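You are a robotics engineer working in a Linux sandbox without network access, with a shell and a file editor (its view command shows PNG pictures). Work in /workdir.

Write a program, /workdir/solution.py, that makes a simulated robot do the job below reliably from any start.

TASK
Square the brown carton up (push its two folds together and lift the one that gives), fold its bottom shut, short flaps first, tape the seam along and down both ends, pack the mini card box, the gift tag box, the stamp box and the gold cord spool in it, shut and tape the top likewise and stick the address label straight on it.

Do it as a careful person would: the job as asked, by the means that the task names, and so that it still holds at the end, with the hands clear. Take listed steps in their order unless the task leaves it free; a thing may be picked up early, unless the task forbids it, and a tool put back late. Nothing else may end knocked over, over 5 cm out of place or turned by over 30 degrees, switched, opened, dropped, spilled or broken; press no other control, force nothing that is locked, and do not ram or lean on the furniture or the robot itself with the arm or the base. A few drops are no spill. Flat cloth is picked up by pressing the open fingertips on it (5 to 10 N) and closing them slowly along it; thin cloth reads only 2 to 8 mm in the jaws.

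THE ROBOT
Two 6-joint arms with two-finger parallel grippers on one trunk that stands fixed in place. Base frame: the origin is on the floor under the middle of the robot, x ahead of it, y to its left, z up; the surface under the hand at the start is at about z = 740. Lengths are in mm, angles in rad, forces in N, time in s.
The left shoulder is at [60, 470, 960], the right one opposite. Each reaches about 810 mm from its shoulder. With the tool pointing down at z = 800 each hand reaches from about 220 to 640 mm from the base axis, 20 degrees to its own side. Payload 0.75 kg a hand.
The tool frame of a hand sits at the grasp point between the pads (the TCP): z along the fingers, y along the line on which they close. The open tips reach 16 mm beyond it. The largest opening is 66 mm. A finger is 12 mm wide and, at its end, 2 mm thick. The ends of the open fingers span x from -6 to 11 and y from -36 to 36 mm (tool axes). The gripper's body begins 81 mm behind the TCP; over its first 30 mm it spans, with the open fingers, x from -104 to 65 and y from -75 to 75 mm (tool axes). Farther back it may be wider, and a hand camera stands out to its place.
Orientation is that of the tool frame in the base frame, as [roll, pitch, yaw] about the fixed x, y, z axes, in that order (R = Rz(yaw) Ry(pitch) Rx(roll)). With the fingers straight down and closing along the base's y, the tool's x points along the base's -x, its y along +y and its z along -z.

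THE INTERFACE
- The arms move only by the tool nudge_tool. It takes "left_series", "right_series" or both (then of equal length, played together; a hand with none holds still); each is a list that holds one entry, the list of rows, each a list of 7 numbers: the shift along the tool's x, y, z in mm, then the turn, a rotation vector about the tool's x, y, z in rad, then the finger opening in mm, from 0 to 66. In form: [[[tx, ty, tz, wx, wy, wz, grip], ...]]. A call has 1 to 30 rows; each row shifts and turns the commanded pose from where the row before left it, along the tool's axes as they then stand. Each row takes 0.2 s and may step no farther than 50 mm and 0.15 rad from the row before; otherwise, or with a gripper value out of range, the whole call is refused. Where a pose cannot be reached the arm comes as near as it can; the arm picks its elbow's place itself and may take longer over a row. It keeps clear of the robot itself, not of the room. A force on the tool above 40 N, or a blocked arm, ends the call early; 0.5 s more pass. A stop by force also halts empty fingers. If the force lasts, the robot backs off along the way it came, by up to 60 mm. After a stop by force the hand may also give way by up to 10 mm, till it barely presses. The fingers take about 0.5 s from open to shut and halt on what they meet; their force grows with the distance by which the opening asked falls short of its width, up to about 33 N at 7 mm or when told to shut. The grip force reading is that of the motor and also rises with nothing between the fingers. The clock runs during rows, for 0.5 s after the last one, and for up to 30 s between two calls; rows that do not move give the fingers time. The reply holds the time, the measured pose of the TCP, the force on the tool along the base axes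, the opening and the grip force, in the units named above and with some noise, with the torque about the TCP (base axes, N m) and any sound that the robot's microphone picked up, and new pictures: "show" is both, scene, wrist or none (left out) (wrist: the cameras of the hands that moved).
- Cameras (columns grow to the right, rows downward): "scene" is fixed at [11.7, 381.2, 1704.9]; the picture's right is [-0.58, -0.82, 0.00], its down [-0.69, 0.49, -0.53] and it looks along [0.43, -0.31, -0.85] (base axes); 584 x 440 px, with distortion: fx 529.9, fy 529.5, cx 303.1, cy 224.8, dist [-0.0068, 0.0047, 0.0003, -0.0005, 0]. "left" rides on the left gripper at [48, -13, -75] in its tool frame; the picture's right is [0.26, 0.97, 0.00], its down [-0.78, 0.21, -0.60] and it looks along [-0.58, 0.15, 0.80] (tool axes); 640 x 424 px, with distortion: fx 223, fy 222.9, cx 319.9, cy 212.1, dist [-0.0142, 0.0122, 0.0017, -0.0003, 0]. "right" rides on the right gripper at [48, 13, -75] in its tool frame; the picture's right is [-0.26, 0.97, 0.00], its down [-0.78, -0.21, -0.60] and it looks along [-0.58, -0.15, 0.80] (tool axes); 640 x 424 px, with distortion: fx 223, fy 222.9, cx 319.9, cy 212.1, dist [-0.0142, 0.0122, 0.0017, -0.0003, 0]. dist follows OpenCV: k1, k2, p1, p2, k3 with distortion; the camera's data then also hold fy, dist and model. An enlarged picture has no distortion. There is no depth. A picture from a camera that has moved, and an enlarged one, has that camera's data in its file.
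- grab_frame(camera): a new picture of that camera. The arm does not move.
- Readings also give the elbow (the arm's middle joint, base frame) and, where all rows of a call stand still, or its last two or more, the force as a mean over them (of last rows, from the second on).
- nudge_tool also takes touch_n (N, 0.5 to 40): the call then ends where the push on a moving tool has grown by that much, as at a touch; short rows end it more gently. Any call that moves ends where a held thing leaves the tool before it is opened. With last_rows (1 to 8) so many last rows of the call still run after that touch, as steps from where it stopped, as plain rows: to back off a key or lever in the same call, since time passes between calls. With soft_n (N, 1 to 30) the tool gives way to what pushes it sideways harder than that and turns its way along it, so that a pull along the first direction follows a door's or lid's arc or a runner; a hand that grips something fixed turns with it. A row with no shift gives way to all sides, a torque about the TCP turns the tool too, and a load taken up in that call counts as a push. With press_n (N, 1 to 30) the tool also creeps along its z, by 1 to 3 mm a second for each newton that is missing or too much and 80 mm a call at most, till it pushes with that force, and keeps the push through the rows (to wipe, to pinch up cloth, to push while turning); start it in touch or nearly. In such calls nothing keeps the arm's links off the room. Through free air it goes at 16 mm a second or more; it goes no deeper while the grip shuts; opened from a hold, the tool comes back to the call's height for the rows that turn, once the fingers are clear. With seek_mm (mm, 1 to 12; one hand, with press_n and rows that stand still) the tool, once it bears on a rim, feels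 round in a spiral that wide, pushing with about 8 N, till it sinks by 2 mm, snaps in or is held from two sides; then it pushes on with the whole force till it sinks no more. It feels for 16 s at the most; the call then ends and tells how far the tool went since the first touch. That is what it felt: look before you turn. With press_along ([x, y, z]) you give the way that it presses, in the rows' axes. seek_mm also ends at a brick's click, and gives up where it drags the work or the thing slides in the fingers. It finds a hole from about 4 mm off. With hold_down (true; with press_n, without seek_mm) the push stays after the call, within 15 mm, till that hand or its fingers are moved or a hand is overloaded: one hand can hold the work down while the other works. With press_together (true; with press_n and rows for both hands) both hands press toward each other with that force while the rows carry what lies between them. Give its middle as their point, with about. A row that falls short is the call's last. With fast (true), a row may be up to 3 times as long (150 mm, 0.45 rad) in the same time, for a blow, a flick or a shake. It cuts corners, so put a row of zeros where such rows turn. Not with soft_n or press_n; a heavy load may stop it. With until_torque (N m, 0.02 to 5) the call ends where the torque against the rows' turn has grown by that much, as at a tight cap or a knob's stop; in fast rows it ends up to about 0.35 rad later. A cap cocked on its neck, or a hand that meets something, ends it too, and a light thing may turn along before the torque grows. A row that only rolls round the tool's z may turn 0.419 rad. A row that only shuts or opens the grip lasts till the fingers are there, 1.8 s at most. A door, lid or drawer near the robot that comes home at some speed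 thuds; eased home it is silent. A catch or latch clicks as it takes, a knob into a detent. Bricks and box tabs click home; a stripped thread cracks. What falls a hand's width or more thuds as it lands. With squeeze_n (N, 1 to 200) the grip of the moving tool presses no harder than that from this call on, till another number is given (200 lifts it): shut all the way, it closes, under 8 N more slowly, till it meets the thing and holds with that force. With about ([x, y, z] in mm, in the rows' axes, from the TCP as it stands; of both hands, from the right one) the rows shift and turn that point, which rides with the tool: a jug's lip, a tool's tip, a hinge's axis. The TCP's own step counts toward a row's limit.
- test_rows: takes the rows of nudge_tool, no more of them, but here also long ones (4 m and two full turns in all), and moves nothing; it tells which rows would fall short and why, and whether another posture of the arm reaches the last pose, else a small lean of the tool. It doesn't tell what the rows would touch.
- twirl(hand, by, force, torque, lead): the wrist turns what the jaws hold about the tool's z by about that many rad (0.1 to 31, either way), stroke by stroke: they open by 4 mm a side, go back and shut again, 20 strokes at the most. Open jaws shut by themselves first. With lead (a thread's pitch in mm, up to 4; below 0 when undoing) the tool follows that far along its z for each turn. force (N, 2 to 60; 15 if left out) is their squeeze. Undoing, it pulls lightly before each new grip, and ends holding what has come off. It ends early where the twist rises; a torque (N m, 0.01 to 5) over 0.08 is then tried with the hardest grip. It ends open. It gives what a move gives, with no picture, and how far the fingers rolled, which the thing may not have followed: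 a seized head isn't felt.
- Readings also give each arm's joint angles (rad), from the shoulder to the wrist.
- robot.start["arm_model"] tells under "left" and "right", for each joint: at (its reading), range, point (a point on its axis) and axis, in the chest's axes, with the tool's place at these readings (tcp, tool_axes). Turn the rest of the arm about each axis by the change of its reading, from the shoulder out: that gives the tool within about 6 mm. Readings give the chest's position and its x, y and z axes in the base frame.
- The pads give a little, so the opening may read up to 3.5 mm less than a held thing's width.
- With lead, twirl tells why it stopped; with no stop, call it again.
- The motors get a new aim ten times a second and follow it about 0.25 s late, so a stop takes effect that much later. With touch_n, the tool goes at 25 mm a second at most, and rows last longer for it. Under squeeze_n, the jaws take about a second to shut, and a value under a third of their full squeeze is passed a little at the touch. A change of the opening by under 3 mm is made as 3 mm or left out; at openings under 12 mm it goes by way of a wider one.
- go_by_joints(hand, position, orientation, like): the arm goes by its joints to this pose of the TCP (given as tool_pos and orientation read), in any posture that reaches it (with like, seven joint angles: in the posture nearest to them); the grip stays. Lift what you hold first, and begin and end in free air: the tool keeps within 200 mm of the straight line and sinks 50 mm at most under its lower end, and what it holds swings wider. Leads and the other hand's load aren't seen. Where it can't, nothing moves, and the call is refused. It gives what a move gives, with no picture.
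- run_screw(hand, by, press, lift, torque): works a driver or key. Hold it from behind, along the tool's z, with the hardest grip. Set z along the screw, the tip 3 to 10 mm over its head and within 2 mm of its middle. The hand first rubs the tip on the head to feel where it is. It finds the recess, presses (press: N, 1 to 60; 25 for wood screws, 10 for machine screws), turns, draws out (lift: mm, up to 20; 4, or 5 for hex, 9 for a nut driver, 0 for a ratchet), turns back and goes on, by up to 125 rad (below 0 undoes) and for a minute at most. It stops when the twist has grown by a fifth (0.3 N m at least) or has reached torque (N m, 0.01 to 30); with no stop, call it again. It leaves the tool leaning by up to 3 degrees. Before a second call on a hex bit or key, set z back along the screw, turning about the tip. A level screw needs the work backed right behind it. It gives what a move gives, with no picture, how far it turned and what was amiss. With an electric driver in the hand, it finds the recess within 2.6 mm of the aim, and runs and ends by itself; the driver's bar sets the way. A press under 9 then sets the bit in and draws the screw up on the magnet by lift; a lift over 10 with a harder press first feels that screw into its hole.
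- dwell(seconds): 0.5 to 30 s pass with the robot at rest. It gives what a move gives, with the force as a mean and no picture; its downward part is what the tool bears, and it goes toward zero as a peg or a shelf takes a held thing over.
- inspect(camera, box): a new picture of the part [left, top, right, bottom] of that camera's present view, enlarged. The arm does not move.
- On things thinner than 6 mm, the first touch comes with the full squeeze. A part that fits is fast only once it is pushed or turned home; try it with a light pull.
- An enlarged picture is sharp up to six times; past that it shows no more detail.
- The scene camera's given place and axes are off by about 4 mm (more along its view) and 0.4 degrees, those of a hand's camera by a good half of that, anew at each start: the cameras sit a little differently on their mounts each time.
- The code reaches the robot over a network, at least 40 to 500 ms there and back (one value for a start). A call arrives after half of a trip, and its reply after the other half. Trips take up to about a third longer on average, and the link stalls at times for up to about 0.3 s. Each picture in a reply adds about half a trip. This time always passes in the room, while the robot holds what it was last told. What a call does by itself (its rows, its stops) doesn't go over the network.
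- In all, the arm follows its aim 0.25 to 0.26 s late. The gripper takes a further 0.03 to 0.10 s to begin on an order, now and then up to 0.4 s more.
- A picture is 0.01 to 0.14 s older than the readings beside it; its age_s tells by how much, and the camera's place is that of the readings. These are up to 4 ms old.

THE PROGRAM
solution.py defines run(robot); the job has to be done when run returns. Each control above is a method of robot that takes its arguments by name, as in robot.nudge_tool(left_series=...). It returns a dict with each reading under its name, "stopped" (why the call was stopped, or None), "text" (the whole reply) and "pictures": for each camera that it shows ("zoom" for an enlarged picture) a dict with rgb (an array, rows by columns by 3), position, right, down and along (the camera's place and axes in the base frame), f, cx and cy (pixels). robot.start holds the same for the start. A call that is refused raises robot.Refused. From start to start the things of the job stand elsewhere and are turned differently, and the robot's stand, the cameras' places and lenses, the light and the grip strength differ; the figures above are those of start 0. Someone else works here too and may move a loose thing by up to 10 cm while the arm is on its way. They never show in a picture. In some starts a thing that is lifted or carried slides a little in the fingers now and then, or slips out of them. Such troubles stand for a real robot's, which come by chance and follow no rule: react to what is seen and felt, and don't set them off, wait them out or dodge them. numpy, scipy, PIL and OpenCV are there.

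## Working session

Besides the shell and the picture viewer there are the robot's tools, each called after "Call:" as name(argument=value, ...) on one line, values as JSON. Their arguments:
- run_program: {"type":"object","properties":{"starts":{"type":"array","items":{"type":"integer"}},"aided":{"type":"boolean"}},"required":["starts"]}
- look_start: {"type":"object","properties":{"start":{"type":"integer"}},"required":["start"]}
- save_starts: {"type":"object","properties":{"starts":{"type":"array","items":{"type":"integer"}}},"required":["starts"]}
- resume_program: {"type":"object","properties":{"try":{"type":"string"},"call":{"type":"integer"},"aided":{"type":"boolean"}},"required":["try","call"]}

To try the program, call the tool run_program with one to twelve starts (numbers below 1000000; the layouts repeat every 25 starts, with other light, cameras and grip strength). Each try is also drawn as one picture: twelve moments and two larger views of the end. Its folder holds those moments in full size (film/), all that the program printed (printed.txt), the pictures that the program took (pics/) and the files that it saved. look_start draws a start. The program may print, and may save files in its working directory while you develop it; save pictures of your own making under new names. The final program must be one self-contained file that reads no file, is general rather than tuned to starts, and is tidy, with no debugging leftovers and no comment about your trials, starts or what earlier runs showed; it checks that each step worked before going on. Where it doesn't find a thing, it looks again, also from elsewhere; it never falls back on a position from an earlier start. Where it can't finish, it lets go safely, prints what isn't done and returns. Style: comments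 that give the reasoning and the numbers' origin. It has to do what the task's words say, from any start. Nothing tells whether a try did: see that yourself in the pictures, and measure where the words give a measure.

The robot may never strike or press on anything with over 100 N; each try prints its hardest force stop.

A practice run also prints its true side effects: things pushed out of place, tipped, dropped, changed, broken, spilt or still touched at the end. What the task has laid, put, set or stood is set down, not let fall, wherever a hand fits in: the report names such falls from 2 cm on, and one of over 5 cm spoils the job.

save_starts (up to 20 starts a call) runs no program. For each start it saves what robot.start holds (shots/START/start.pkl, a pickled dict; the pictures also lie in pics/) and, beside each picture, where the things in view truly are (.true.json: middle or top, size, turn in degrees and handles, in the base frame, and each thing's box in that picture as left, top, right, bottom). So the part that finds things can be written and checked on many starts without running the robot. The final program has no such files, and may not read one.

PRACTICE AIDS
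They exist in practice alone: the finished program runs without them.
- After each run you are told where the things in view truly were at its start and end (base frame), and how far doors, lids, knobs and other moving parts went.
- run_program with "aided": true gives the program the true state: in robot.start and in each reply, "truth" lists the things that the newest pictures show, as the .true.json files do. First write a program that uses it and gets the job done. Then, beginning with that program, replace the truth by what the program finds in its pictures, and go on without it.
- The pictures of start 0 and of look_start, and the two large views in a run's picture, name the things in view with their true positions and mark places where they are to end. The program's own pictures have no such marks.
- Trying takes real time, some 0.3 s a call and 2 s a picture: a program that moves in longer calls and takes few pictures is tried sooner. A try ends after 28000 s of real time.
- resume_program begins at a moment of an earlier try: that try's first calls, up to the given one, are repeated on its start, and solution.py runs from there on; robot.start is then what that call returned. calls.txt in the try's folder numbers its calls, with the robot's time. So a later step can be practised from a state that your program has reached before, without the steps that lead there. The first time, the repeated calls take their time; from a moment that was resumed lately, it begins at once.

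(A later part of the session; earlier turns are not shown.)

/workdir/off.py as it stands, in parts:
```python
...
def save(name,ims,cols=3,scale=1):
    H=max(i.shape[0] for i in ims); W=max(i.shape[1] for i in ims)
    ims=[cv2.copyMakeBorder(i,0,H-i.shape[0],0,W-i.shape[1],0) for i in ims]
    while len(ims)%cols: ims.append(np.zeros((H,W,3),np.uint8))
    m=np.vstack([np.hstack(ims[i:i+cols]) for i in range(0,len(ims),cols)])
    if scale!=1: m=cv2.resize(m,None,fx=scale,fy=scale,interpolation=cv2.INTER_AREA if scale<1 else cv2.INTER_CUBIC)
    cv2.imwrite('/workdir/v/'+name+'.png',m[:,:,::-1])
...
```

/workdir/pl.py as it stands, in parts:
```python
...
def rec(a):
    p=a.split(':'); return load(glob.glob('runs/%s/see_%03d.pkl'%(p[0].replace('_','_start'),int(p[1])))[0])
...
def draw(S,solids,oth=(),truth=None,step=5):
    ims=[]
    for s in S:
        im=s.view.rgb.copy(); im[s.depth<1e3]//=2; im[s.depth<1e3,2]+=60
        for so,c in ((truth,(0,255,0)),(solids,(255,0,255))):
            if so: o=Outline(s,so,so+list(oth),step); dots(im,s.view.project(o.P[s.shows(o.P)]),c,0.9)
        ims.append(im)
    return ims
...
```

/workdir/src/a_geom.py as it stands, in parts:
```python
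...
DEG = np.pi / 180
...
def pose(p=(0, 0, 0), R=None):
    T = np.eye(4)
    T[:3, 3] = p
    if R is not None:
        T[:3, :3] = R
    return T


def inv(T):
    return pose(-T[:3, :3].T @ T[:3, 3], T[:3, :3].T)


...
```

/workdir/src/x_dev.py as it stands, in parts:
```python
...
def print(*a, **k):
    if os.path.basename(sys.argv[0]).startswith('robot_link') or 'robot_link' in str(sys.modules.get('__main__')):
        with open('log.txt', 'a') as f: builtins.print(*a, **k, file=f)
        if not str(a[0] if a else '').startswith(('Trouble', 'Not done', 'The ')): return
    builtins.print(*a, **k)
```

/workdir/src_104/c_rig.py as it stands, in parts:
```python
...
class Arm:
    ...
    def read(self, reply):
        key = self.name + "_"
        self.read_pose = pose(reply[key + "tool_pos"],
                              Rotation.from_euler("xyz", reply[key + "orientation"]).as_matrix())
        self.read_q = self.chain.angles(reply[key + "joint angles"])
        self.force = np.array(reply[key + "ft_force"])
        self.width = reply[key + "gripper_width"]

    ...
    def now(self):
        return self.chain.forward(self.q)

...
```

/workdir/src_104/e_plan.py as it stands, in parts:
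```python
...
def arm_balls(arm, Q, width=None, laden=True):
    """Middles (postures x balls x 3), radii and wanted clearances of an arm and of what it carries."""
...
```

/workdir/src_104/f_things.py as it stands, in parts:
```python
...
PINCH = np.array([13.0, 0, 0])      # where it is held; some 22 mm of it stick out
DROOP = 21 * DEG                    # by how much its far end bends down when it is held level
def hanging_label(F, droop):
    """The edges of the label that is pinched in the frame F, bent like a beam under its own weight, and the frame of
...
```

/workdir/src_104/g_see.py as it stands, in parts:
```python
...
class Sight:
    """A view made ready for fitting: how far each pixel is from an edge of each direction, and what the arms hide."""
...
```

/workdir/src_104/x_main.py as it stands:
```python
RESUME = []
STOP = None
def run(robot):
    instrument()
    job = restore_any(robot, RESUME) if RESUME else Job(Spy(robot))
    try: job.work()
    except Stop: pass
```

```bash
cd /workdir && cat src/e_plan.py src/f_things.py
```

```text
# ---------------------------------------------------------------------------
# Keeping clear. An arm is covered by balls, everything else by boxes (pose, half size).
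# ---------------------------------------------------------------------------
TIP = 16.0      # the fingertips reach this far beyond the TCP


def tip_pose(point, R):
    """Tool pose that has the middle of its fingertips at this point."""
    return pose(np.asarray(point, float) - TIP * R[:, 2], R)


def box(T, low, high):
    """The box between two corners given in the frame T."""
    low, high = np.array(low, float), np.array(high, float)
    return T @ pose((low + high) / 2), np.abs(high - low) / 2


def cylinder(T, radius, low, high):
    """As box, round the z axis of T; its half size has only two numbers."""
    return T @ pose((low + high) / 2 * Z), np.array([radius, (high - low) / 2])


def placed(T, solids):
    return [(T @ F, half) for F, half in solids]


def box_corners(boxes):
    signs = np.array([[i, j, k] for i in (-1, 1) for j in (-1, 1) for k in (-1, 1)])
    return np.concatenate([at(T, signs * half) for T, half in boxes])


def hand_balls(width, side):
    """Rows of x, y, z, radius (tool frame) and the clearance wanted, which is least near the fingertips."""
    balls = [(2, j * width / 2, TIP - 3, 6, -12) for j in (-1, 1)]      # the tips themselves are meant to touch
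    for back in (9, 16, 25, 36, 50, 66, 82):
        # Seen in the hand cameras: a finger widens and thickens by 0.39 mm for each mm behind its tip.
        wide, thick = min(4 + 0.39 * back, 28), min(2 + 0.39 * back, 26)
        balls += [(i * (wide - thick / 2), j * (width + thick) / 2, TIP - back, thick / 2, 0.12 * (back - 9))
                  for i in (-1, 0, 1) for j in (-1, 1)]
    balls += [(x, y, -86, 14, 10) for x in (-8, 8) for y in (-62, -40, -14, 14, 40, 62)]               # rail
    balls += [(x, y, -78, 5, 10) for x in (-16, 16) for y in (-71, 71)]
    balls += [(56, -13 * side, -81, 15, 10), (35, -13 * side, -95, 14, 10)]                            # camera
    balls += [(x, y, z, 20, 10) for x in (-50, -74, -98) for y in (-9, 9) for z in (-108, -132)]       # bracket
    balls += [(0, 0, -120, 28, 12), (0, 0, -160, 38, 12), (0, 0, -200, 44, 12)]                        # wrist
    return np.array(balls, float)


def arm_balls(arm, Q, width=None, laden=True):
    """Middles (postures x balls x 3), radii and wanted clearances of an arm and of what it carries."""
    chain, Q = arm.chain, np.atleast_2d(Q)
    hand = hand_balls(arm.grip if width is None else width, chain.side)
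    if laden and arm.carried is not None:
        hand = np.vstack([hand, arm.carried])
    upper = Rotation.from_euler("ZY", np.c_[Q[:, 0], Q[:, 1] + chain.crook]).as_matrix()
    fore = Rotation.from_euler("ZY", np.c_[Q[:, 0], Q[:, 1] + Q[:, 2]]).as_matrix()
    R = fore @ Rotation.from_euler("ZYZ", Q[:, 3:]).as_matrix()
    elbow = chain.shoulder + chain.upper * upper[:, :, 2]
    wrist = elbow + chain.fore * fore[:, :, 2]
    share = np.linspace(0, 0.84, 6)[None, :, None]
    middles = np.concatenate([wrist[:, None] + (hand[:, :3] + chain.hand * Z) @ R.transpose(0, 2, 1),
                              elbow[:, None] + share * (wrist - elbow)[:, None]], 1)
    return middles, np.r_[hand[:, 3], [42.0] * 6], np.r_[hand[:, 4], [15.0] * 6]


class Obstacles:
    """Boxes, and the balls of the other arm as arm_balls gives them for one posture."""

    def __init__(self, boxes, other=None):
        self.frames = np.array([inv(T)[:3] for T, _ in boxes])
        self.halves = np.array([half for _, half in boxes])
        self.other = other

    def beside(self, other):
        both = copy.copy(self)
        both.other = other
        return both

    def distance(self, P):
        """From each point to the nearest obstacle; below zero inside one."""
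        local = (P @ self.frames[:, :, :3].reshape(-1, 3).T).reshape(P.shape[:-1] + (-1, 3)) + self.frames[:, :, 3]
        beyond = np.abs(local) - self.halves
        d = (np.linalg.norm(np.maximum(beyond, 0), axis=-1) + np.minimum(beyond.max(-1), 0)).min(-1)
        if self.other is not None:
            middles, radii, _ = self.other
            apart = cdist(P.reshape(-1, 3), middles[0]) - radii - 12     # the robot keeps a margin to itself
            d = np.minimum(d, apart.min(-1).reshape(d.shape))
        return d

    def crowding(self, balls):
        """For each posture, by how much (mm) the arm comes nearer than it should."""
        middles, radii, wanted = balls
        return (radii + wanted - self.distance(middles)).max(-1)


def leans(z, spread, step=10):
    """Directions up to `spread` degrees from z, each with a cost that is 1 at 30 degrees."""
    R = axes(z, x=[0.3, 0.1, 1])
    return [((tilt / 30) ** 2, R @ rz(a) @ ry(tilt * DEG) @ Z) for tilt in np.arange(0, spread + 1, step)
            for a in np.linspace(0, 2 * np.pi, max(1, round(360 * np.sin(tilt * DEG) / step)), endpoint=False)]


def stances(z, spread, closing=None, step=10):
    """Tool rotations that lean from z, with costs; they close as nearly as can be along `closing`, or any way."""
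    if closing is not None:
        return [(cost, axes(d, y=s * np.asarray(closing))) for cost, d in leans(z, spread, step) for s in (1, -1)]
    return [(cost, axes(d, x=[0.3, 0.1, 1]) @ rz(a * DEG)) for cost, d in leans(z, spread, step)
            for a in range(0, 360, 30)]


def gripping(normal):
    """Tool rotations, with costs, in which the pads touch a face, and not just the slippery fingers: those that lean
    mainly about the line on which they close."""
    R = axes(-normal, x=[0.3, 0.1, 1])
    return [((lean / 30) ** 2 + abs(cant) / 10, R @ rz(a * DEG) @ rx(cant * DEG) @ ry(lean * DEG))
            for a in range(0, 360, 15) for lean in range(-30, 31, 10) for cant in (-5, 0, 5)]


def strain(arm, q):
    """Cost of a posture near a joint stop, near the stretched arm or with the wrist straight."""
    chain = arm.chain
    room = min(chain.room(q), chain.room(q - arm.offset), abs(q[4]) - 8 * DEG) / DEG
    spare = (chain.upper + chain.fore) * (1 - np.cos((q[2] - chain.crook) / 2))       # mm of reach that are left
    return 100.0 if room < 4 or spare < 12 else max(0.0, 18 - room, (32 - spare) * 0.8) ** 2 / 150


def within_reach(arm, T, shift):
    """As much of this shift from the pose T as the arm can follow."""
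    shares = (s for s in (1, 0.85, 0.7, 0.55, 0.4) if strain(arm, arm.solve(shifted(T, s * shift))) < 50)
    return shift * next(shares, 0.2)


def choose(arm, options, path, scenes, width=None, limit=12.0, steady=True):
    """The best of the options (cost, choice): path(choice) gives tool poses, each to keep clear of its scene.

    Returns the cost and the choice; 3 mm of missing clearance cost as much as a lean of 30 degrees, and the joints'
    travel breaks ties. On a steady path no joint may swing round between two poses.
    """
    best, chosen, known = limit, None, {}

    def rate(k, T):
        key = (k, T.round(3).tobytes())      # many options share their first or their last pose
        if key not in known:
            q = arm.solve(T)
            cost = strain(arm, q)
            if cost < best:
                scene = scenes if isinstance(scenes, Obstacles) else scenes[k]
                cost += max(0.0, scene.crowding(arm_balls(arm, q, width))[0]) / 3
            known[key] = cost, q
        return known[key]

    for cost, choice in sorted(options, key=lambda option: option[0]):
        if cost >= best:
            break
        poses, worst, Q = path(choice), 0.0, {}
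        for k in [0, len(poses) - 1] + list(range(1, len(poses) - 1)):
            extra, Q[k] = rate(k, poses[k])
            worst = max(worst, extra)
            if cost + worst >= best:
                break
        else:
            steps = np.abs(np.diff([Q[k] for k in sorted(Q)], axis=0))
            cost += worst + 0.03 * np.abs(Q[0] - arm.aim_q).sum() + 0.1 * steps.sum()
            if cost < best and not (steady and (steps > 1.2).any()):
                best, chosen = cost, choice
    return best, chosen


def choose_both(arms, tasks, scenes, width=None, limit=12.0):
    """As choose, for two arms that move together; tasks has options and path by hand. Each has first pick once."""
    best, chosen = 2 * limit, None
    for first, second in (HANDS, HANDS[::-1]):
        cost, choice = choose(arms[first], *tasks[first], scenes, width, min(limit, best))
        if choice is None:
            break
        shared = [scene.beside(arm_balls(arms[first], arms[first].solve(T), width))
                  for scene, T in zip(scenes, tasks[first][1](choice))]
        more, other = choose(arms[second], *tasks[second], shared, width, min(limit, best - cost))
        if other is not None:
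            best, chosen = cost + more, {first: choice, second: other}
    return best, chosen


def route(arm, goal, scene):
    """Postures through which the arm gets to the goal. Each of its balls keeps 15 mm more than wanted (20 mm at least),
    except near the ends, where it may be as close as it is there."""
    start = arm.aim_q
    ends, radii, wanted = arm_balls(arm, [start, goal])
    spare = scene.distance(ends) - radii - 2

    def free(a, b):
        middles = arm_balls(arm, np.linspace(a, b, int(np.abs(a - b).max() / 0.035) + 3))[0]
        needed = (spare + 0.06 * np.linalg.norm(middles[:, None] - ends, axis=-1)).min(1)
        return bool((scene.distance(middles) - radii >= np.minimum(np.maximum(wanted + 15, 20), needed)).all())

    def length(*postures):
        return sum(np.linalg.norm((a - b) * [1, 1, 1, 0.4, 0.4, 0.3]) for a, b in zip(postures, postures[1:]))

    if free(start, goal):
        return [goal]
    dice = np.random.default_rng(0)
    for scatter in (0.25, 0.5):
        # Ways round lie mostly above the straight way, where shoulder and elbow are drawn up.
        stops = start + dice.uniform(-0.1, 1.1, (120, 1)) * (goal - start)
        stops += scatter * dice.normal([0, -0.7, -0.4, 0, 0, 0], 1, (120, 6))
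        stops = sorted((q for q in stops if arm.chain.room(q) > 0.1 and q[4] * np.sign(goal[4]) > 0.25),
                       key=lambda q: length(start, q, goal))
        outs, ins = [], []
        for q in stops:
            out, home = free(start, q), free(q, goal)
            if out and home:
                return [q, goal]
            outs += [q] * out
            ins += [q] * home
        for a, b in sorted(((a, b) for a in outs for b in ins), key=lambda pair: length(start, *pair, goal))[:60]:
            if free(a, b):
                return [a, b, goal]
    raise Trouble("the %s arm finds no free way" % arm.name)

# ---------------------------------------------------------------------------
# The things. Their sizes were measured in enlarged pictures.
# ---------------------------------------------------------------------------
BOARD = 3.5                     # the carton's thickness
LONG, SHORT, FLAP = 220.0, 160.0, 80.0
FLAT = 2 * DEG                  # skew of the carton as it comes
WALL_HALF = (47.0, 50.5)        # half height of the short walls and of the long ones, whose flaps shut on top


class Carton:
    """Four walls round the z axis of the frame T: 0 and 2 are the short ones, at +x and -x, 1 and 3 the long ones.

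    skew is the angle between neighbouring walls (90 degrees when square). folds[end, wall] is how far a flap is
    folded in, and taped[end] whether tape lies on that end. End 0 is at +z, and is always the end being worked on.
    """

    def __init__(self, T, skew, folds, taped=(False, False)):
        self.T, self.skew, self.folds, self.taped = T, skew, np.array(folds, float), taped

    def but(self, T=None, skew=None, folds=None, taped=None):
        """A copy with these changes; folds (new angles by wall) and taped are those of end 0."""
        other = Carton(self.T if T is None else T, self.skew if skew is None else skew, self.folds,
                       self.taped if taped is None else (taped, self.taped[1]))
        for wall, angle in (folds or {}).items():
            other.folds[0, wall] = angle
        return other

    def upended(self):
        """The same carton with its ends' numbers swapped, by half a turn of the frame about x."""
        return Carton(self.T @ pose(R=rx(np.pi)), np.pi - self.skew, self.folds[::-1][:, [0, 3, 2, 1]],
                      self.taped[::-1])

    def sheared(self, skew, held):
        """The carton at another skew, with this wall where it was."""
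        other = self.but(skew=skew)
        return other.but(T=self.wall(held) @ inv(other.wall(held)) @ other.T)

    def wall(self, i):
        """Frame in the middle of a wall's board: x points outward, y along the wall."""
        R = rz((self.skew - np.pi / 2, np.pi / 2)[i % 2] + np.pi * (i // 2))
        middle = (LONG / 2 * X, SHORT / 2 * level(self.skew))[i % 2] * (1, -1)[i // 2]
        return self.T @ pose(middle + R[:, 0] * BOARD / 2, R)

    def flap(self, i, angle=None, end=0):
        """Frame in the middle of a flap's fold: x points out of its outer face, z to its free edge."""
        angle = self.folds[end, i] if angle is None else angle
        return self.wall(i) @ pose(R=rx(np.pi * end)) @ pose(WALL_HALF[i % 2] * Z, ry(-angle))

    def walls(self):
        return [(self.wall(i), np.array([BOARD / 2, (SHORT, LONG)[i % 2] / 2, WALL_HALF[i % 2]])) for i in range(4)]

    def plate(self, i, angle=None, end=0, length=FLAP):
        half = (SHORT, LONG)[i % 2] / 2 - BOARD
        return box(self.flap(i, angle, end), [-BOARD / 2, -half, 0], [BOARD / 2, half, length])

    def boxes(self, stubs=()):
        """Walls and flaps. stubs names flaps of end 0 that a hand works on; of these only the inner half counts."""
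        return self.walls() + [self.plate(i, None, end, FLAP / (1 + (end == 0 and i in stubs)))
                               for i in range(4) for end in (0, 1)]

    def solids(self):
        """All that shows edges. The tape is 48 mm wide and reaches halfway down the walls."""
        x, z = LONG / 2 + BOARD + 0.3, WALL_HALF[1] + BOARD + 0.3
        return self.boxes() + [box(self.T, [-x, -24, 0], [x, 24, sign * z])
                               for taped, sign in zip(self.taped, (1, -1)) if taped]

    def thing(self):
        """The carton as a rigid Thing, in a level frame at its middle."""
        solids = placed(pose(-self.T[:3, 3]), self.solids())
        walls = np.array([T[:3, 3] for T, _ in solids[:4]])
        return Thing(solids, {"brown": walls}, solids, self.T[2, 3] - TABLE, ASKEW)

    def carried(self, F):
        """The carton when that level frame has gone to F."""
        return self.but(T=F @ pose(R=self.T[:3, :3]))

    def outline(self):
        return box_corners(self.boxes())

    def middle(self):
        """Middle of gravity."""
        plates = self.boxes()
        return np.average([T[:3, 3] for T, _ in plates], 0, [half.prod() for _, half in plates])

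    def floor(self):
        """Frame on the table under the wall that the carton lies on: x along it, y toward the top flaps."""
        return pose([*self.wall(3)[:2, 3], TABLE], rz(heading(self.T[:3, 0])))

    def on_table(self, clear=0.0):
        return self.but(T=shifted(self.T, (TABLE + clear - self.outline()[:, 2].min()) * Z))

    def mishaps(self):
        """What the carton may have become when a step went wrong: sheared, or toppled over one of its sides."""
        sheared = [self.but(skew=skew * DEG) for skew in (2, 14, 28, 44, 60, 76, 92, 108, 124) if not any(self.taped)]
        toppled = [self.but(T=self.T @ pose(R=rot(axis * sign * np.pi / 2))) for axis in np.eye(3)
                   for sign in (1, -1) if abs(self.T[2, :3] @ axis) < 0.5]
        return [carton.on_table() for carton in sheared + toppled]


def lying_carton(floor, skew, folds=np.zeros((2, 4))):
    """The carton on a long wall, bottom flaps toward the robot."""
    middle = SHORT / 2 * np.array([np.cos(skew), 0, np.sin(skew)]) + BOARD * Z
    return Carton(floor @ pose(middle, rx(np.pi / 2)), skew, folds)


# The tape gun's frame: origin in the middle of its roller, x from the handle to the roller, z along the roller,
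# upward as it lies on its side.
ROLLER = 11.8                               # radius
GUN_HEIGHT = 30.0                           # of its frame above the table
GUN_ROLL = np.array([-104.5, 58.5, 0])      # middle of the roll of tape
GUN_MIDDLE = np.array([-120.0, 50, 0])      # middle of gravity
GUN_TIP = np.array([-182.0, 31, -16])       # where the fingertips go
GUN_HELD = np.array([-182.0, 31, -5])       # where the pads then bear
GUN_HAND_ROOM = box(HERE, [-205, 0, -30], [-160, 78, 250])      # what the hand needs over the handle of the lying gun


def gun_balls():
    """As hand_balls, in the gun's frame; the roller itself is left out, since it is meant to touch."""
    rim = [(*(GUN_ROLL + 40 * level(a))[:2], z, 15, 6) for a in np.arange(8) * np.pi / 4 for z in (-15, 14)]
    return np.array(rim + [(x, 31, 0, 19, 8) for x in (-200, -230, -260, -285)]
                    + [(-38, 12, z, 16, 2) for z in (-14, 10)], float)


def gun_grip(tilt):
    """The hand takes the handle just behind the roll, where the weight twists the grip least, leaning forward
    (degrees)."""
    return tip_pose(GUN_TIP + [0.7 * tilt, 0, 0], axes(ry(-tilt * DEG) @ -Z, y=-Y))


def gun_pose(roller, elevation, way):
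    """The gun upright, with its handle pointing along `way` and raised by the elevation (degrees)."""
    return pose(roller, axes(np.cross(Z, way), x=-np.cos(elevation * DEG) * way - np.sin(elevation * DEG) * Z))


# Size of each of the goods, and its place in the carton: toward the left arm, across and above the floor. They
# are piled up at one end, so that the short flap at the other end has room to be creased.
GOODS = {"mini card box": ((120, 56, 34), (34, 38, 0)), "gift tag box": ((104, 54, 28), (36, -38, 0)),
         "stamp box": ((70, 48, 30), (35, 38, 34)), "gold cord spool": ((46, 46, 34), (35, -38, 28))}
ON_GOODS = 108      # degrees at which the other short flap comes to lie on the pile


def good_balls(size):
    """As hand_balls, in the frame on the middle of a good's foot."""
    r = size[2] / 2
    return np.array([(x * (size[0] / 2 - r + 3), y * (size[1] / 2 - r + 3), r, r, 4)
                     for x in (-1, 0, 1) for y in (-1, 1)])


# The label's frame, and the feeder's, lies on the middle of the edge that sticks out, with x along the label.
LABEL = (114.0, 76.0)
PINCH = np.array([13.0, 0, 0])      # where it is held; some 22 mm of it stick out
DROOP = 21 * DEG                    # by how much its far end bends down when it is held level


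def hanging_label(F, droop):
    """The edges of the label that is pinched in the frame F, bent like a beam under its own weight, and the frame of
    its free end."""
    edges, length, half = [], (LABEL[0] - PINCH[0]) / 4, LABEL[1] / 2
    for bend in np.diff(1 - (1 - np.array([0, 1, 3, 5, 7]) / 8) ** 3):
        F = F @ pose(R=ry(bend * droop)) @ pose(length * X)
        edges += [box(F, [-length, y, 0], [0, y, 0.2]) for y in (-half, half)]
    return edges + [box(F, [0, -half, 0], [0, half, 0.2])], F


# A thing in its own frame: the solids whose edges show, points on it by their colour, the boxes to keep clear of,
# the frame's height above the table, and the turns (degrees) that are tried in a search for it.
Thing = namedtuple("Thing", "solids patches bulk height turns")
ASKEW, ANY_WAY = range(-42, 43, 7), range(0, 180, 10)


def grid(xs, ys, z):
    return np.array([(x, y, z) for x in xs for y in ys], float)


def ring(middle, radius):
    return np.array([middle + radius * level(a) for a in np.arange(10) * np.pi / 5])


def box_model(name, colour):
    """One of the boxes; the tray's floor is 4 mm above the table."""
    x, y, z = GOODS[name][0]
    body = [box(HERE, [-x / 2, -y / 2, 0], [x / 2, y / 2, z])]
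    lid = grid(np.linspace(8 - x / 2, x / 2 - 8, 6), np.linspace(8 - y / 2, y / 2 - 8, 4), z)
    return Thing(body, {colour: lid}, body, 4, ANY_WAY)


def spool_model():
    """Two flanges, the cord between them and the bore."""
    solids = [cylinder(HERE, *sizes) for sizes in ((23, 32, 34), (23, 0, 2), (20, 2, 32), (3.5, 30, 34.2))]
    return box_model("gold cord spool", "brown")._replace(solids=solids, turns=[0])


def tray_model():
    """Its colour shows only along the rim, round the goods."""
    body = [box(HERE, [-95, -135, 0], [95, 135, 7])]
    rim = np.r_[grid((-84, 84), range(-120, 121, 30), 5), grid(range(-60, 61, 30), (-126, 126), 5)]
    return Thing(body, {"grey": rim}, body, 0, ANY_WAY)


def gun_model():
    """The roll of tape on its red hub, the roller and the red handle."""
    solids = [cylinder(pose(GUN_ROLL), *sizes) for sizes in ((53.5, -24, 24), (36.5, 20, 25), (14, 20, 28))]
    solids += [cylinder(HERE, ROLLER, -25, 25), box(HERE, [-299, 20.5, -15], [-164, 41.5, 13])]
    patches = {"red": np.r_[ring(GUN_ROLL + 25 * Z, 25), grid(range(-290, -170, 12), [31], 10)],
               "amber": ring(GUN_ROLL + 24 * Z, 46)}
    bulk = [box(pose(GUN_ROLL, rz(a * DEG)), [-54, -22, -30], [54, 22, 28]) for a in (0, 45, 90, 135)]
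    bulk += [box(HERE, [-60, -14, -30], [13, 40, 26]), box(HERE, [-302, 19, -19], [-140, 43, 17])]
    return Thing(solids, patches, bulk, GUN_HEIGHT, ASKEW)


def label_model():
    """The label as it lies on the shut carton."""
    sheet = box(HERE, [0, -LABEL[1] / 2, 0], [LABEL[0], LABEL[1] / 2, 0.3])
    paper = grid(np.linspace(6, LABEL[0] - 6, 6), (-33, -11, 11, 33), 0)
    return Thing([sheet], {"white": paper}, [], 2 * (WALL_HALF[1] + BOARD), ANY_WAY)


def feeder_model():
    """A dark block with the label on it."""
    label, body = label_model(), [box(HERE, [24, -60, -75], [142, 60, 0])]
    rim = np.r_[grid(range(45, 136, 18), (-50, 50), 0), grid([130], (-25, 0, 25), 0)]
    return Thing(label.solids + body, label.patches | {"dark": rim}, body, 75, ASKEW)


THINGS = {"mini card box": box_model("mini card box", "blue"), "gift tag box": box_model("gift tag box", "green"),
          "stamp box": box_model("stamp box", "red"), "gold cord spool": spool_model(), "tray": tray_model(),
          "tape gun": gun_model(), "label": label_model(), "label feeder": feeder_model()}
```

```bash
cd /workdir && cat lab.py pl.py && cat src/x_truth.py src/x_dev.py src/x_main.py && cat b.sh final.py ls.sh lq.sh
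```

```text
# lab.py run:NNN ... : held label, model (green) and fit (red) over the pictures
exec(open('/workdir/pl.py').read())
ims=[]
for a in sys.argv[1:]:
    d=rec(a); j=d['job']; right=j.rig.right
    F, droop = right.aim @ inv(j.grip) @ pose(PINCH), DROOP * np.cos(j.label_plan[0] * DEG)
    hanging=lambda x: hanging_label(F @ moved(HERE, x), droop + x[6] * DEG)
    S=[Sight(v,j.rig.arms.values()) for v in d['views']]
    fits=[fit(S, lambda x: hanging(x)[0], w*np.array([6, 6, 2, 2, 2, 5, 6]), [], 10.0) for w in (1,2,3)]
    for f in fits: print(a,np.round(f[0],1),round(f[1]),round(f[2],2))
    t=d['truth'].get('address label'); print(t and (np.round(at(inv(F),t['centre'])),t['yaw'],t['tilt']), heading(F[:3,1])/DEG)
    for v in d['views']:
        im=v.rgb.copy()
        for x,col in ((np.zeros(7),(0,255,0)),(max(fits,key=lambda f:f[1])[0],(255,0,0))):
            for T,h in hanging(x)[0]:
                p=v.project(at(T,[-h,h])).astype(int); cv2.line(im,tuple(map(int,p[0])),tuple(map(int,p[1])),col,1)
        ims.append(im)
save('a',ims,2,1.0)
exec(open('/workdir/off.py').read())
import time
cv2.setNumThreads(1)
def rec(a):
    p=a.split(':'); return load(glob.glob('runs/%s/see_%03d.pkl'%(p[0].replace('_','_start'),int(p[1])))[0])
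def index():
    f='/workdir/index.pkl'; I=pickle.load(open(f,'rb')) if os.path.exists(f) else {}
    for p in sorted(glob.glob('runs/*/see_*.pkl')):
        k=p.split('/')[1].replace('start','')+':'+str(int(p.split('_')[-1][:-4]))
        if k not in I: I[k]=pickle.load(open(p,'rb'))['kind']
    pickle.dump(I,open(f,'wb')); return I
def sights(d): return [Sight(v,d['job'].rig.arms.values()) for v in d['views']]
def others(d,without=()): return [b for n,bs in d['job'].things.items() if n not in ('table','stand','tray')+tuple(without) for b in bs]
def draw(S,solids,oth=(),truth=None,step=5):
    ims=[]
    for s in S:
        im=s.view.rgb.copy(); im[s.depth<1e3]//=2; im[s.depth<1e3,2]+=60
        for so,c in ((truth,(0,255,0)),(solids,(255,0,255))):
            if so: o=Outline(s,so,so+list(oth),step); dots(im,s.view.project(o.P[s.shows(o.P)]),c,0.9)
        ims.append(im)
    return ims
def pmap(f,ks):
    import multiprocessing as mp
    with mp.Pool(2) as p: return p.map(f,ks,1)

WALLS = ('right', 'back', 'left', 'front')
def sym(c, k):
    """the 4 relabelings of a carton (each is its own inverse)"""
    if k & 1: c = c.upended()
    if k & 2: c = Carton(c.T @ pose(R=rz(np.pi)), c.skew, c.folds[:, [2, 3, 0, 1]], c.taped)
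    return c
def true_carton(guess, T):
    def res(x, c0):
        c = Carton(c0.T @ pose(x[:3], rot(x[3:6] / 100)), c0.skew + x[6] / 100, c0.folds); r = [x * 0.003]
        for i, w in enumerate(WALLS):
            t = T.get('brown carton' if i == 3 else 'brown carton %s wall' % w)
            if t: r.append(c.wall(i)[:3, 3] - t['centre'])
            if t and 'axis' in t: r.append(30 * np.cross(c.T[:3, 2], t['axis']))
            if t and i in (0, 2): r.append([2 * (c.skew / DEG - t['now'])])
            if t and i == 1: r.append([2 * (180 - c.skew / DEG - t['now'])])
            for e, n in enumerate(('bottom', 'top')):
                t = T.get('brown carton %s %s flap' % (w, n))
                if t: r += [c.flap(i, end=e)[:3, 3] - t['pivot'], 0.5 * (at(c.flap(i, t['now'] * DEG, e), [0, 0, 40]) - t['centre'])]
        return np.concatenate(r)
    fits = [(least_squares(res, np.zeros(7), args=(sym(guess, k),), method='lm' if len(res(np.zeros(7), guess)) > 7 else 'trf'), k) for k in range(4)]
    f, k = min(fits, key=lambda f: f[0].cost + 1e-3 * (f[0].x ** 2).sum()); c0 = sym(guess, k); x = f.x
    c = Carton(c0.T @ pose(x[:3], rot(x[3:6] / 100)), c0.skew + x[6] / 100, c0.folds, c0.taped); seen = np.zeros((2, 4))
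    for i, w in enumerate(WALLS):
        for e, n in enumerate(('bottom', 'top')):
            t = T.get('brown carton %s %s flap' % (w, n))
            if t: c.folds[e, i] = t['now'] * DEG; seen[e, i] = 1
    return sym(c, k), sym(Carton(c.T, c.skew, seen), k).folds, f.cost
def cstr(c, seen=np.ones((2, 4))):
    f = lambda e: ','.join('%d' % round(a / DEG) if s else '?' for a, s in zip(c.folds[e], seen[e]))
    return 'K%s hd %.0f up%s skew %.0f F0[%s] F1[%s]' % (np.round(c.T[:3, 3]), heading(c.T[:3, 0]) / DEG, np.round(c.T[2, :3] / DEG), c.skew / DEG, f(0), f(1))
def TELL(job, label, guess=None, look=True):
    rig = job.rig
    if look: rig.look('scene')
    c, seen, cost = true_carton(guess or job.carton, rig.robot.fresh)
    s = '%s [%d] %s' % (label, rig.robot.n, cstr(c, seen)) + (' cost %.0f' % cost if cost > 12 else '')
    for h, a in rig.arms.items(): s += ' |%s d%s w%.0f' % (h[0], np.round(a.now[:3, 3] - a.aim[:3, 3]), a.width)
    print(re.sub(r'\.(?=[ \]])', '', re.sub(r' +', ' ', s)).replace('[ ', '[').replace('-0 ', '0 ').replace('-0]', '0]'))
    return c
def NOTE(*a):
    def f(v):
        if isinstance(v, np.ndarray) and v.shape == (3, 3): return 'z%s y%s' % (np.round(v[:, 2], 2), np.round(v[:, 1], 2))
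        if isinstance(v, tuple): return '(' + ','.join(f(u) for u in v) + ')'
        return '%.2f' % v if isinstance(v, float) else str(v)
    print('  ', *map(f, a))
def WHY(arm, poses, scenes, width=0.0):
    Q = []
    for T in poses: Q.append(arm.solve(T))
    M, r, w = arm_balls(arm, Q, width); out = []
    for k, (m, q) in enumerate(zip(M, Q)):
        sc = scenes if isinstance(scenes, Obstacles) else scenes[k]
        s = r + w - sc.distance(m); i = s.argmax()
        if s[i] > 1 or strain(arm, q) > 0.3: out.append('#%d short %.0f ball%s at%s strain %.1f%s' % (k, s[i], np.round(at(inv(poses[k]), m[i])).astype(int), np.round(m[i]).astype(int), strain(arm, q), np.round(q / DEG).astype(int)))
    for o in out[:4]: print('      ', re.sub(' +', ' ', o))
def squeeze(s): return re.sub(r'\.(?=[ \]])', '', re.sub(' +', ' ', s)).replace('[ ', '[').replace('-0 ', '0 ').replace('-0]', '0]')
TRUE = {'tape gun': 'red tape gun', 'label feeder': 'address label', 'label': 'address label', 'tray': 'goods tray'}
def true_frame(n, T):
    t = T.get(TRUE.get(n, n))
    if t: return pose([*t['centre'][:2], TABLE + THINGS[n].height], rz(t['yaw'] * DEG)) @ (pose([139, -50, 0]) if 'gun' in n else pose(R=rz(np.pi / 2)) @ pose(-57 * X) if 'label' in n else HERE)
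def instrument():
    def wrap_(name, after=None, before=None):
        f = getattr(Job, name)
        def g(job, *a, **k):
            if before: before(job, *a)
            r = f(job, *a, **k)
            if after: after(job, r, *a)
            return r
        g.__name__ = name; setattr(Job, name, g)
    def record(job, S, *a):
        R = job.rig.robot; R.fresh = dict(R.since); fr = sys._getframe(2); kind = fr.f_code.co_name
        keep('see_%03d' % R.n, dict(kind=kind, views=[x.view for x in S], truth=R.fresh, job=job))
    def carton(job, r, *a):
        R = job.rig.robot; c = job.carton; out = 'carton [%d] %s' % (R.n, cstr(c).split(' F1')[0])
        if R.fresh:
            t, seen, cost = true_carton(c, R.fresh); e = np.linalg.norm(c.outline() - t.outline(), axis=1).max()
            out += ' err %.0f' % e + (' TRUE ' + cstr(t, seen) if e > 11 else '')
        print(squeeze(out))
    def located(job, r, hand, names, *a):
        out = 'located [%d]' % job.rig.robot.n
        for n in names:
            F, G = job.places[n], true_frame(n, job.rig.robot.fresh); out += ' %s %s %.0f' % (n[:5], np.round(F[:2, 3]), heading(F[:3, 0]) / DEG)
            if G is not None: out += ' e%s' % np.round(F[:3, 3] - G[:3, 3])
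        print(squeeze(out))
    def gun(job, r, *a):
        G = inv(job.seam_frame()) @ job.rig.right.now @ inv(job.grip); out = '   roller [%d] %s axis %s w%.0f' % (job.rig.robot.n, np.round(G[:3, 3]), np.round(G[:3, 2] / DEG), job.rig.right.width)
        g = job.rig.robot.fresh.get('red tape gun')
        if g: out += ' err %s' % np.round(at(G, [[-139, 50, -1], [-233, 33, -1]]) - at(inv(job.seam_frame()), [g['centre'], g['handles'][0]])).ravel()
        print(squeeze(out))
    def step(job, r, *a):
        R = job.rig.robot; keep('ck_%03d' % R.n, dict(job=job, n=R.n, truth=R.truth)); print('== %d %s %s' % (R.n, r[0].__name__, ' '.join(map(str, r[1:]))))
        if STOP and (r[0].__name__, job.carton and job.carton.taped[1]) == STOP: raise Stop
    wrap_('sights', record); wrap_('see_carton', carton); wrap_('seek_carton', carton); wrap_('hold_shut', carton); wrap_('locate', located); wrap_('see_held_gun', gun); wrap_('next_step', step)
class Stop(Exception): pass

def tail_lengths(S, c):
    top, end, D, out = WALL_HALF[1] + BOARD + 1, LONG / 2 + BOARD + 1, np.arange(6,92,4), ''
    for sg in (1,-1):
      places=np.array([(sg*end,0,top-down) for down in D]); across=np.array([[-4,4,-42,42]]*len(places))
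      P=at(c.T,(places[:,None]+across[...,None]*Y).reshape(-1,3))
      for s in S:
        toward = at(inv(c.T), s.view.eye) - places
        if (sg*toward[:,0]>0.25*np.linalg.norm(toward,axis=1))[0] and s.shows(P)[:12].all():
            t=s.tones(P); y=(t@[1,0,-1]).reshape(-1,4); q=y[:,:2].min(1)-y[:,2:].mean(1)
            out+=' %s %.2f %d'%('far' if sg>0 else 'near',q[2:6].min(),D[q>0.5*q[2:8].max()].max() if q[2:8].max()>.1 else 0); break
    return out

import re, pickle, os, sys, json, traceback, time as _time
np.set_printoptions(linewidth=200, suppress=True, precision=2)
_dbg = []
def DEBUG(d): _dbg.append(d)
class Spy:
    """Counts calls and keeps the newest truth."""
    def __init__(self, robot, n=0):
        self._r, self.n, self.start, self.Refused, self.truth, self.log = robot, n, robot.start, robot.Refused, {}, []
        self.since = {}; self._take(robot.start)
    def _take(self, r):
        self.last = r
        if 'time_s' in r: self.t = r['time_s']
        if r.get('pictures'):
            self.fresh = {t['name']: t for t in r.get('truth') or []}
            self.truth.update(self.fresh); self.since.update(self.fresh)
        else: self.since = {}
    def __getattr__(self, name):
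        f = getattr(self._r, name)
        def g(**kw):
            r = f(**kw); self.n += 1; self._take(r)
            extra = [l for l in r['text'].split('\n') if not re.fullmatch(r'stops so far: \d+, the hardest at \d+ N', l) and not l.startswith(('left_', 'right_', 'time_s', 'chest', 'left joints', 'right joints'))]
            if name == 'nudge_tool' and extra: print('   [call %d] %s' % (self.n, ' | '.join(extra)[:300]))
            return r
        return g
def dump(obj):
    if isinstance(obj, (Rig, Arm, Chain, View)) or type(obj).__name__ in ('Job', 'Carton', 'Gun'):
        return ('#obj', type(obj).__name__, {k: dump(v) for k, v in obj.__dict__.items() if k not in ('robot', 'left', 'right') and not callable(v)})
    if type(obj).__name__ == 'Held': return ('#held', obj.arm.name) + tuple(obj[1:])
    if isinstance(obj, dict): return {k: dump(v) for k, v in obj.items()}
    if isinstance(obj, (list, tuple)): return type(obj)(dump(v) for v in obj)
    return obj
def undump(d):
    if isinstance(d, tuple) and len(d) == 3 and isinstance(d[0], str) and d[0] == '#obj':
        o = object.__new__(globals()[d[1]]); o.__dict__.update(undump(d[2]))
        if d[1] == 'Job' and getattr(o, 'held', None): o.held = Held(o.rig.arms[o.held[1]], *o.held[2:])
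        if d[1] == 'Carton': o.__dict__.setdefault('taped', (False, bool(o.folds[1, 1] > 1)))
        if d[1] == 'Job': o.__dict__.setdefault('strips', [0, 0]); o.__dict__.setdefault('gun_home', None)
        if d[1] == 'Rig': o.left, o.right = o.arms['left'], o.arms['right']
        return o
    if isinstance(d, dict): return {k: undump(v) for k, v in d.items()}
    if isinstance(d, (list, tuple)): return type(d)(undump(v) for v in d)
    return d

def checkpoint(job, name):
    """Save the state so that a later run can resume here."""
    n = job.rig.robot.n
    pickle.dump(dump(dict(job=job, n=n, truth=job.rig.robot.truth)), open('ck_%s.pkl' % name, 'wb'))
    print('== checkpoint %s at call %d, t=%.1f' % (name, n, job.rig.robot.t))
def restore_any(robot, options):
    def miss(o):
        run, name = o; d = undump(pickle.load(open('/workdir/runs/%s/%s.pkl' % (run, ('ck_%03d' if os.path.exists('/workdir/runs/%s/ck_%03d.pkl' % (run, name)) else 'see_%03d') % name), 'rb')))
        return sum(np.abs(a.read_q - a.chain.angles(robot.start[h + '_joint angles'])).sum() for h, a in d['job'].rig.arms.items())
    return restore(robot, *min(options, key=miss))
def restore(robot, run, name):
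    d = undump(pickle.load(open('/workdir/runs/%s/%s.pkl' % (run, ('ck_%03d' if os.path.exists('/workdir/runs/%s/ck_%03d.pkl' % (run, name)) else 'see_%03d') % name), 'rb'))); d.setdefault('n', name)
    job = d['job']; job.rig.robot = Spy(robot, d['n']); job.rig.robot.truth = d['truth'] | job.rig.robot.truth
    for h, a in job.rig.arms.items():
        was = a.read_q; a.read(robot.start)
        if np.abs(was - a.read_q).max() > 0.01: print('!! resume mismatch', h, was, a.read_q)
    return job
def keep(name, obj): pickle.dump(dump(obj), open(name + '.pkl', 'wb'))
def tell(rig, label='', look=True):
    """Print the carton's true state."""
    if look: rig.look('scene')
    T = rig.robot.fresh; s = label + ' [%d]' % rig.robot.n
    if 'brown carton' in T: c = T['brown carton']; s += ' C %s yaw %s tilt %s' % (c['centre'], c['yaw'], c['tilt'])
    if 'brown carton inside' in T: s += ' in %s' % T['brown carton inside']['top']
    for n, t in sorted(T.items()):
        if 'now' in t and abs(t['now']) > 0.5 and n not in ('brown carton back wall',): s += ' %s=%d' % (''.join(w[0] if w not in ('back',) else 'K' for w in n.split()[2:]), t['now'])
    for h, a in rig.arms.items(): s += ' |%s d%s F%s w%.0f' % (h[0], np.round(a.now[:3, 3] - a.aim[:3, 3]), np.round(a.force), a.width)
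    print(s)
def gun_truth(rig):
    t = rig.robot.fresh.get('red tape gun'); return t and {k: t[k] for k in ('centre', 'yaw', 'tilt', 'handles') if k in t}

import builtins
def print(*a, **k):
    if os.path.basename(sys.argv[0]).startswith('robot_link') or 'robot_link' in str(sys.modules.get('__main__')):
        with open('log.txt', 'a') as f: builtins.print(*a, **k, file=f)
        if not str(a[0] if a else '').startswith(('Trouble', 'Not done', 'The ')): return
    builtins.print(*a, **k)
RESUME = [('104_start226', 662), ('104_start235', 671), ('104_start234', 604)]
STOP = None
def run(robot):
    instrument()
    job = restore_any(robot, RESUME) if RESUME else Job(Spy(robot))
    try: job.work()
    except Stop: pass
python3 build.py a_geom.py b_kin.py c_rig.py d_cal.py e_plan.py f_things.py g_see.py h_job.py x_dev.py x_truth.py x_exp.py x_main.py
# final.py: the clean program, without the development hooks
import re
parts='a_geom b_kin c_rig d_cal e_plan f_things g_see h_job'.split()
s='\n\n\n'.join(open('/workdir/src/%s.py'%p).read().strip('\n') for p in parts)+'\n\n\ndef run(robot):\n    Job(robot).work()\n'
s=''.join(l for l in s.splitlines(True) if not re.match(r'\s*(NOTE\(|WHY\(|if _ > 3: WHY)',l))
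assert 'NOTE' not in s and 'WHY' not in s
compile(s,'solution.py','exec'); open('/workdir/solution.py','w').write(s); print(s.count('\n'),'lines; longest',max(map(len,s.split('\n'))), 'over 120:',sum(len(l)>120 for l in s.split('\n')))
# ls.sh RUN : short summary of each try of a run
for d in runs/$1_start*; do echo "#### $d"; python3 - $d/log.txt <<'PY'
import sys,re
L=open(sys.argv[1]).read().split('\n'); o=[]; errs=[]; 
for l in L:
    l=re.sub(r' +',' ',l); l=re.sub(r'F1\[[^]]*\]|up\[0 0 57\] ','',l)
    if l.startswith('=='): o.append(' '+l[3:].strip().replace('fold_short ','').replace(' True','').replace(' False','').replace('pack ','')[:15]+';')
    elif l.startswith(('Trouble','The ','Not done',' seek','Traceback',' Traceback'," ['",'A move')) or 'stopped in' in l and 'call' in l or 'out of reach' in l and 'call' in l or 'refused' in l: o.append('\n  !'+l[:150]+'\n')
    elif l.startswith('carton'):
        m=re.search(r'err (\d+)',l)
        if m: errs.append(int(m[1]))
        if m and int(m[1])>17: o.append('\n  ?'+l[:170]+'\n')
    elif l.startswith((' label at',' floor',' room',' tails')) or re.match(r' tape [-T.]{21}',l): o.append(l[:70])
    elif 'heard' in l and re.search('thud|click|crack|snap, rip|rip, snap',l): o.append(l.replace('[call ','[').replace(' heard:',''))
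    elif re.match(r' (pick|plan|pack|label|square|short|slide) ',l):
        m=re.search(r' (\d+\.\d\d) ',l)
        if m and 5<float(m[1])<12 and not l.startswith((' plan [1]',' plan [3]',' short')): o.append(' $'+l[:m.end()])
print(''.join(o).replace('\n\n','\n')); print('carton err median',sorted(errs)[len(errs)//2] if errs else None)
PY
done
# lq.sh run_start [from call] [to call] [width]
d=$(ls -d runs/$(echo $1 | sed 's/_/_start/')); awk -v a=${2:-0} -v b=${3:-9999} '/^== /{n=$2} n>=a && n<=b' $d/log.txt | grep -v 'pick \|  plan \|^  *#\|slide\|swing\| short \|^ *fit \|held gun\|^A move ended\|  lay (\|     tape ' | awk '/unmoved/ && $3+0>0.55 && /carton/ {next} {print}' | sed 's/  */ /g; s/F1\[[^]]*\]//; s/up\[[^]]*\]//; s/\[call \([0-9]*\)\] heard:/\1/; s/ axis \[[^]]*\]//; s/^carton //' | cut -c1-${4:-130} | awk '/^ [0-9]+ |^== /{printf "%s;", $0; next} {print}'
```

```bash
cd /workdir && cat > t_mask.py <<'EOF'
exec(open('/workdir/pl.py').read())
ims=[]
for a in sys.argv[1:]:
    d=rec(a); j=d['job']; right=j.rig.right
    S=[Sight(v,j.rig.arms.values()) for v in d['views']]
    F, droop = right.aim @ inv(j.grip) @ pose(PINCH), DROOP * np.cos(j.label_plan[0] * DEG)
    ims+=draw(S,hanging_label(F,droop)[0])
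    print(a,[v.name for v in d['views']],{h:np.round(x.now[:3,3]) for h,x in j.rig.arms.items()})
    for h,x in j.rig.arms.items():
        m,r,_=arm_balls(x,x.q,x.width,laden=False); print(h,np.round(m[0][-9:]).tolist())
save('a',ims,2,1.0)
EOF
python3 t_mask.py 105_226:683 105_226:687
```

```text
105_226:683 ['left', 'scene'] {'left': array([357., 115., 969.]), 'right': array([379., -30., 958.])}
left [[322.0, 211.0, 1031.0], [310.0, 243.0, 1052.0], [299.0, 276.0, 1073.0], [118.0, 427.0, 1258.0], [148.0, 402.0, 1226.0], [178.0, 376.0, 1195.0], [209.0, 351.0, 1164.0], [239.0, 325.0, 1133.0], [270.0, 300.0, 1102.0]]
right [[276.0, -71.0, 1004.0], [242.0, -85.0, 1019.0], [207.0, -98.0, 1034.0], [116.0, -319.0, 1216.0], [131.0, -282.0, 1185.0], [146.0, -245.0, 1155.0], [162.0, -208.0, 1124.0], [177.0, -171.0, 1094.0], [193.0, -134.0, 1063.0]]
105_226:687 ['left', 'scene'] {'left': array([412., 185., 981.]), 'right': array([379., -30., 958.])}
left [[411.0, 288.0, 1043.0], [411.0, 323.0, 1063.0], [411.0, 357.0, 1084.0], [171.0, 435.0, 1245.0], [211.0, 422.0, 1218.0], [251.0, 409.0, 1191.0], [292.0, 396.0, 1164.0], [332.0, 382.0, 1137.0], [373.0, 369.0, 1110.0]]
right [[276.0, -71.0, 1004.0], [242.0, -85.0, 1019.0], [207.0, -98.0, 1034.0], [116.0, -319.0, 1216.0], [131.0, -282.0, 1185.0], [146.0, -245.0, 1155.0], [162.0, -208.0, 1124.0], [177.0, -171.0, 1094.0], [193.0, -134.0, 1063.0]]
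```

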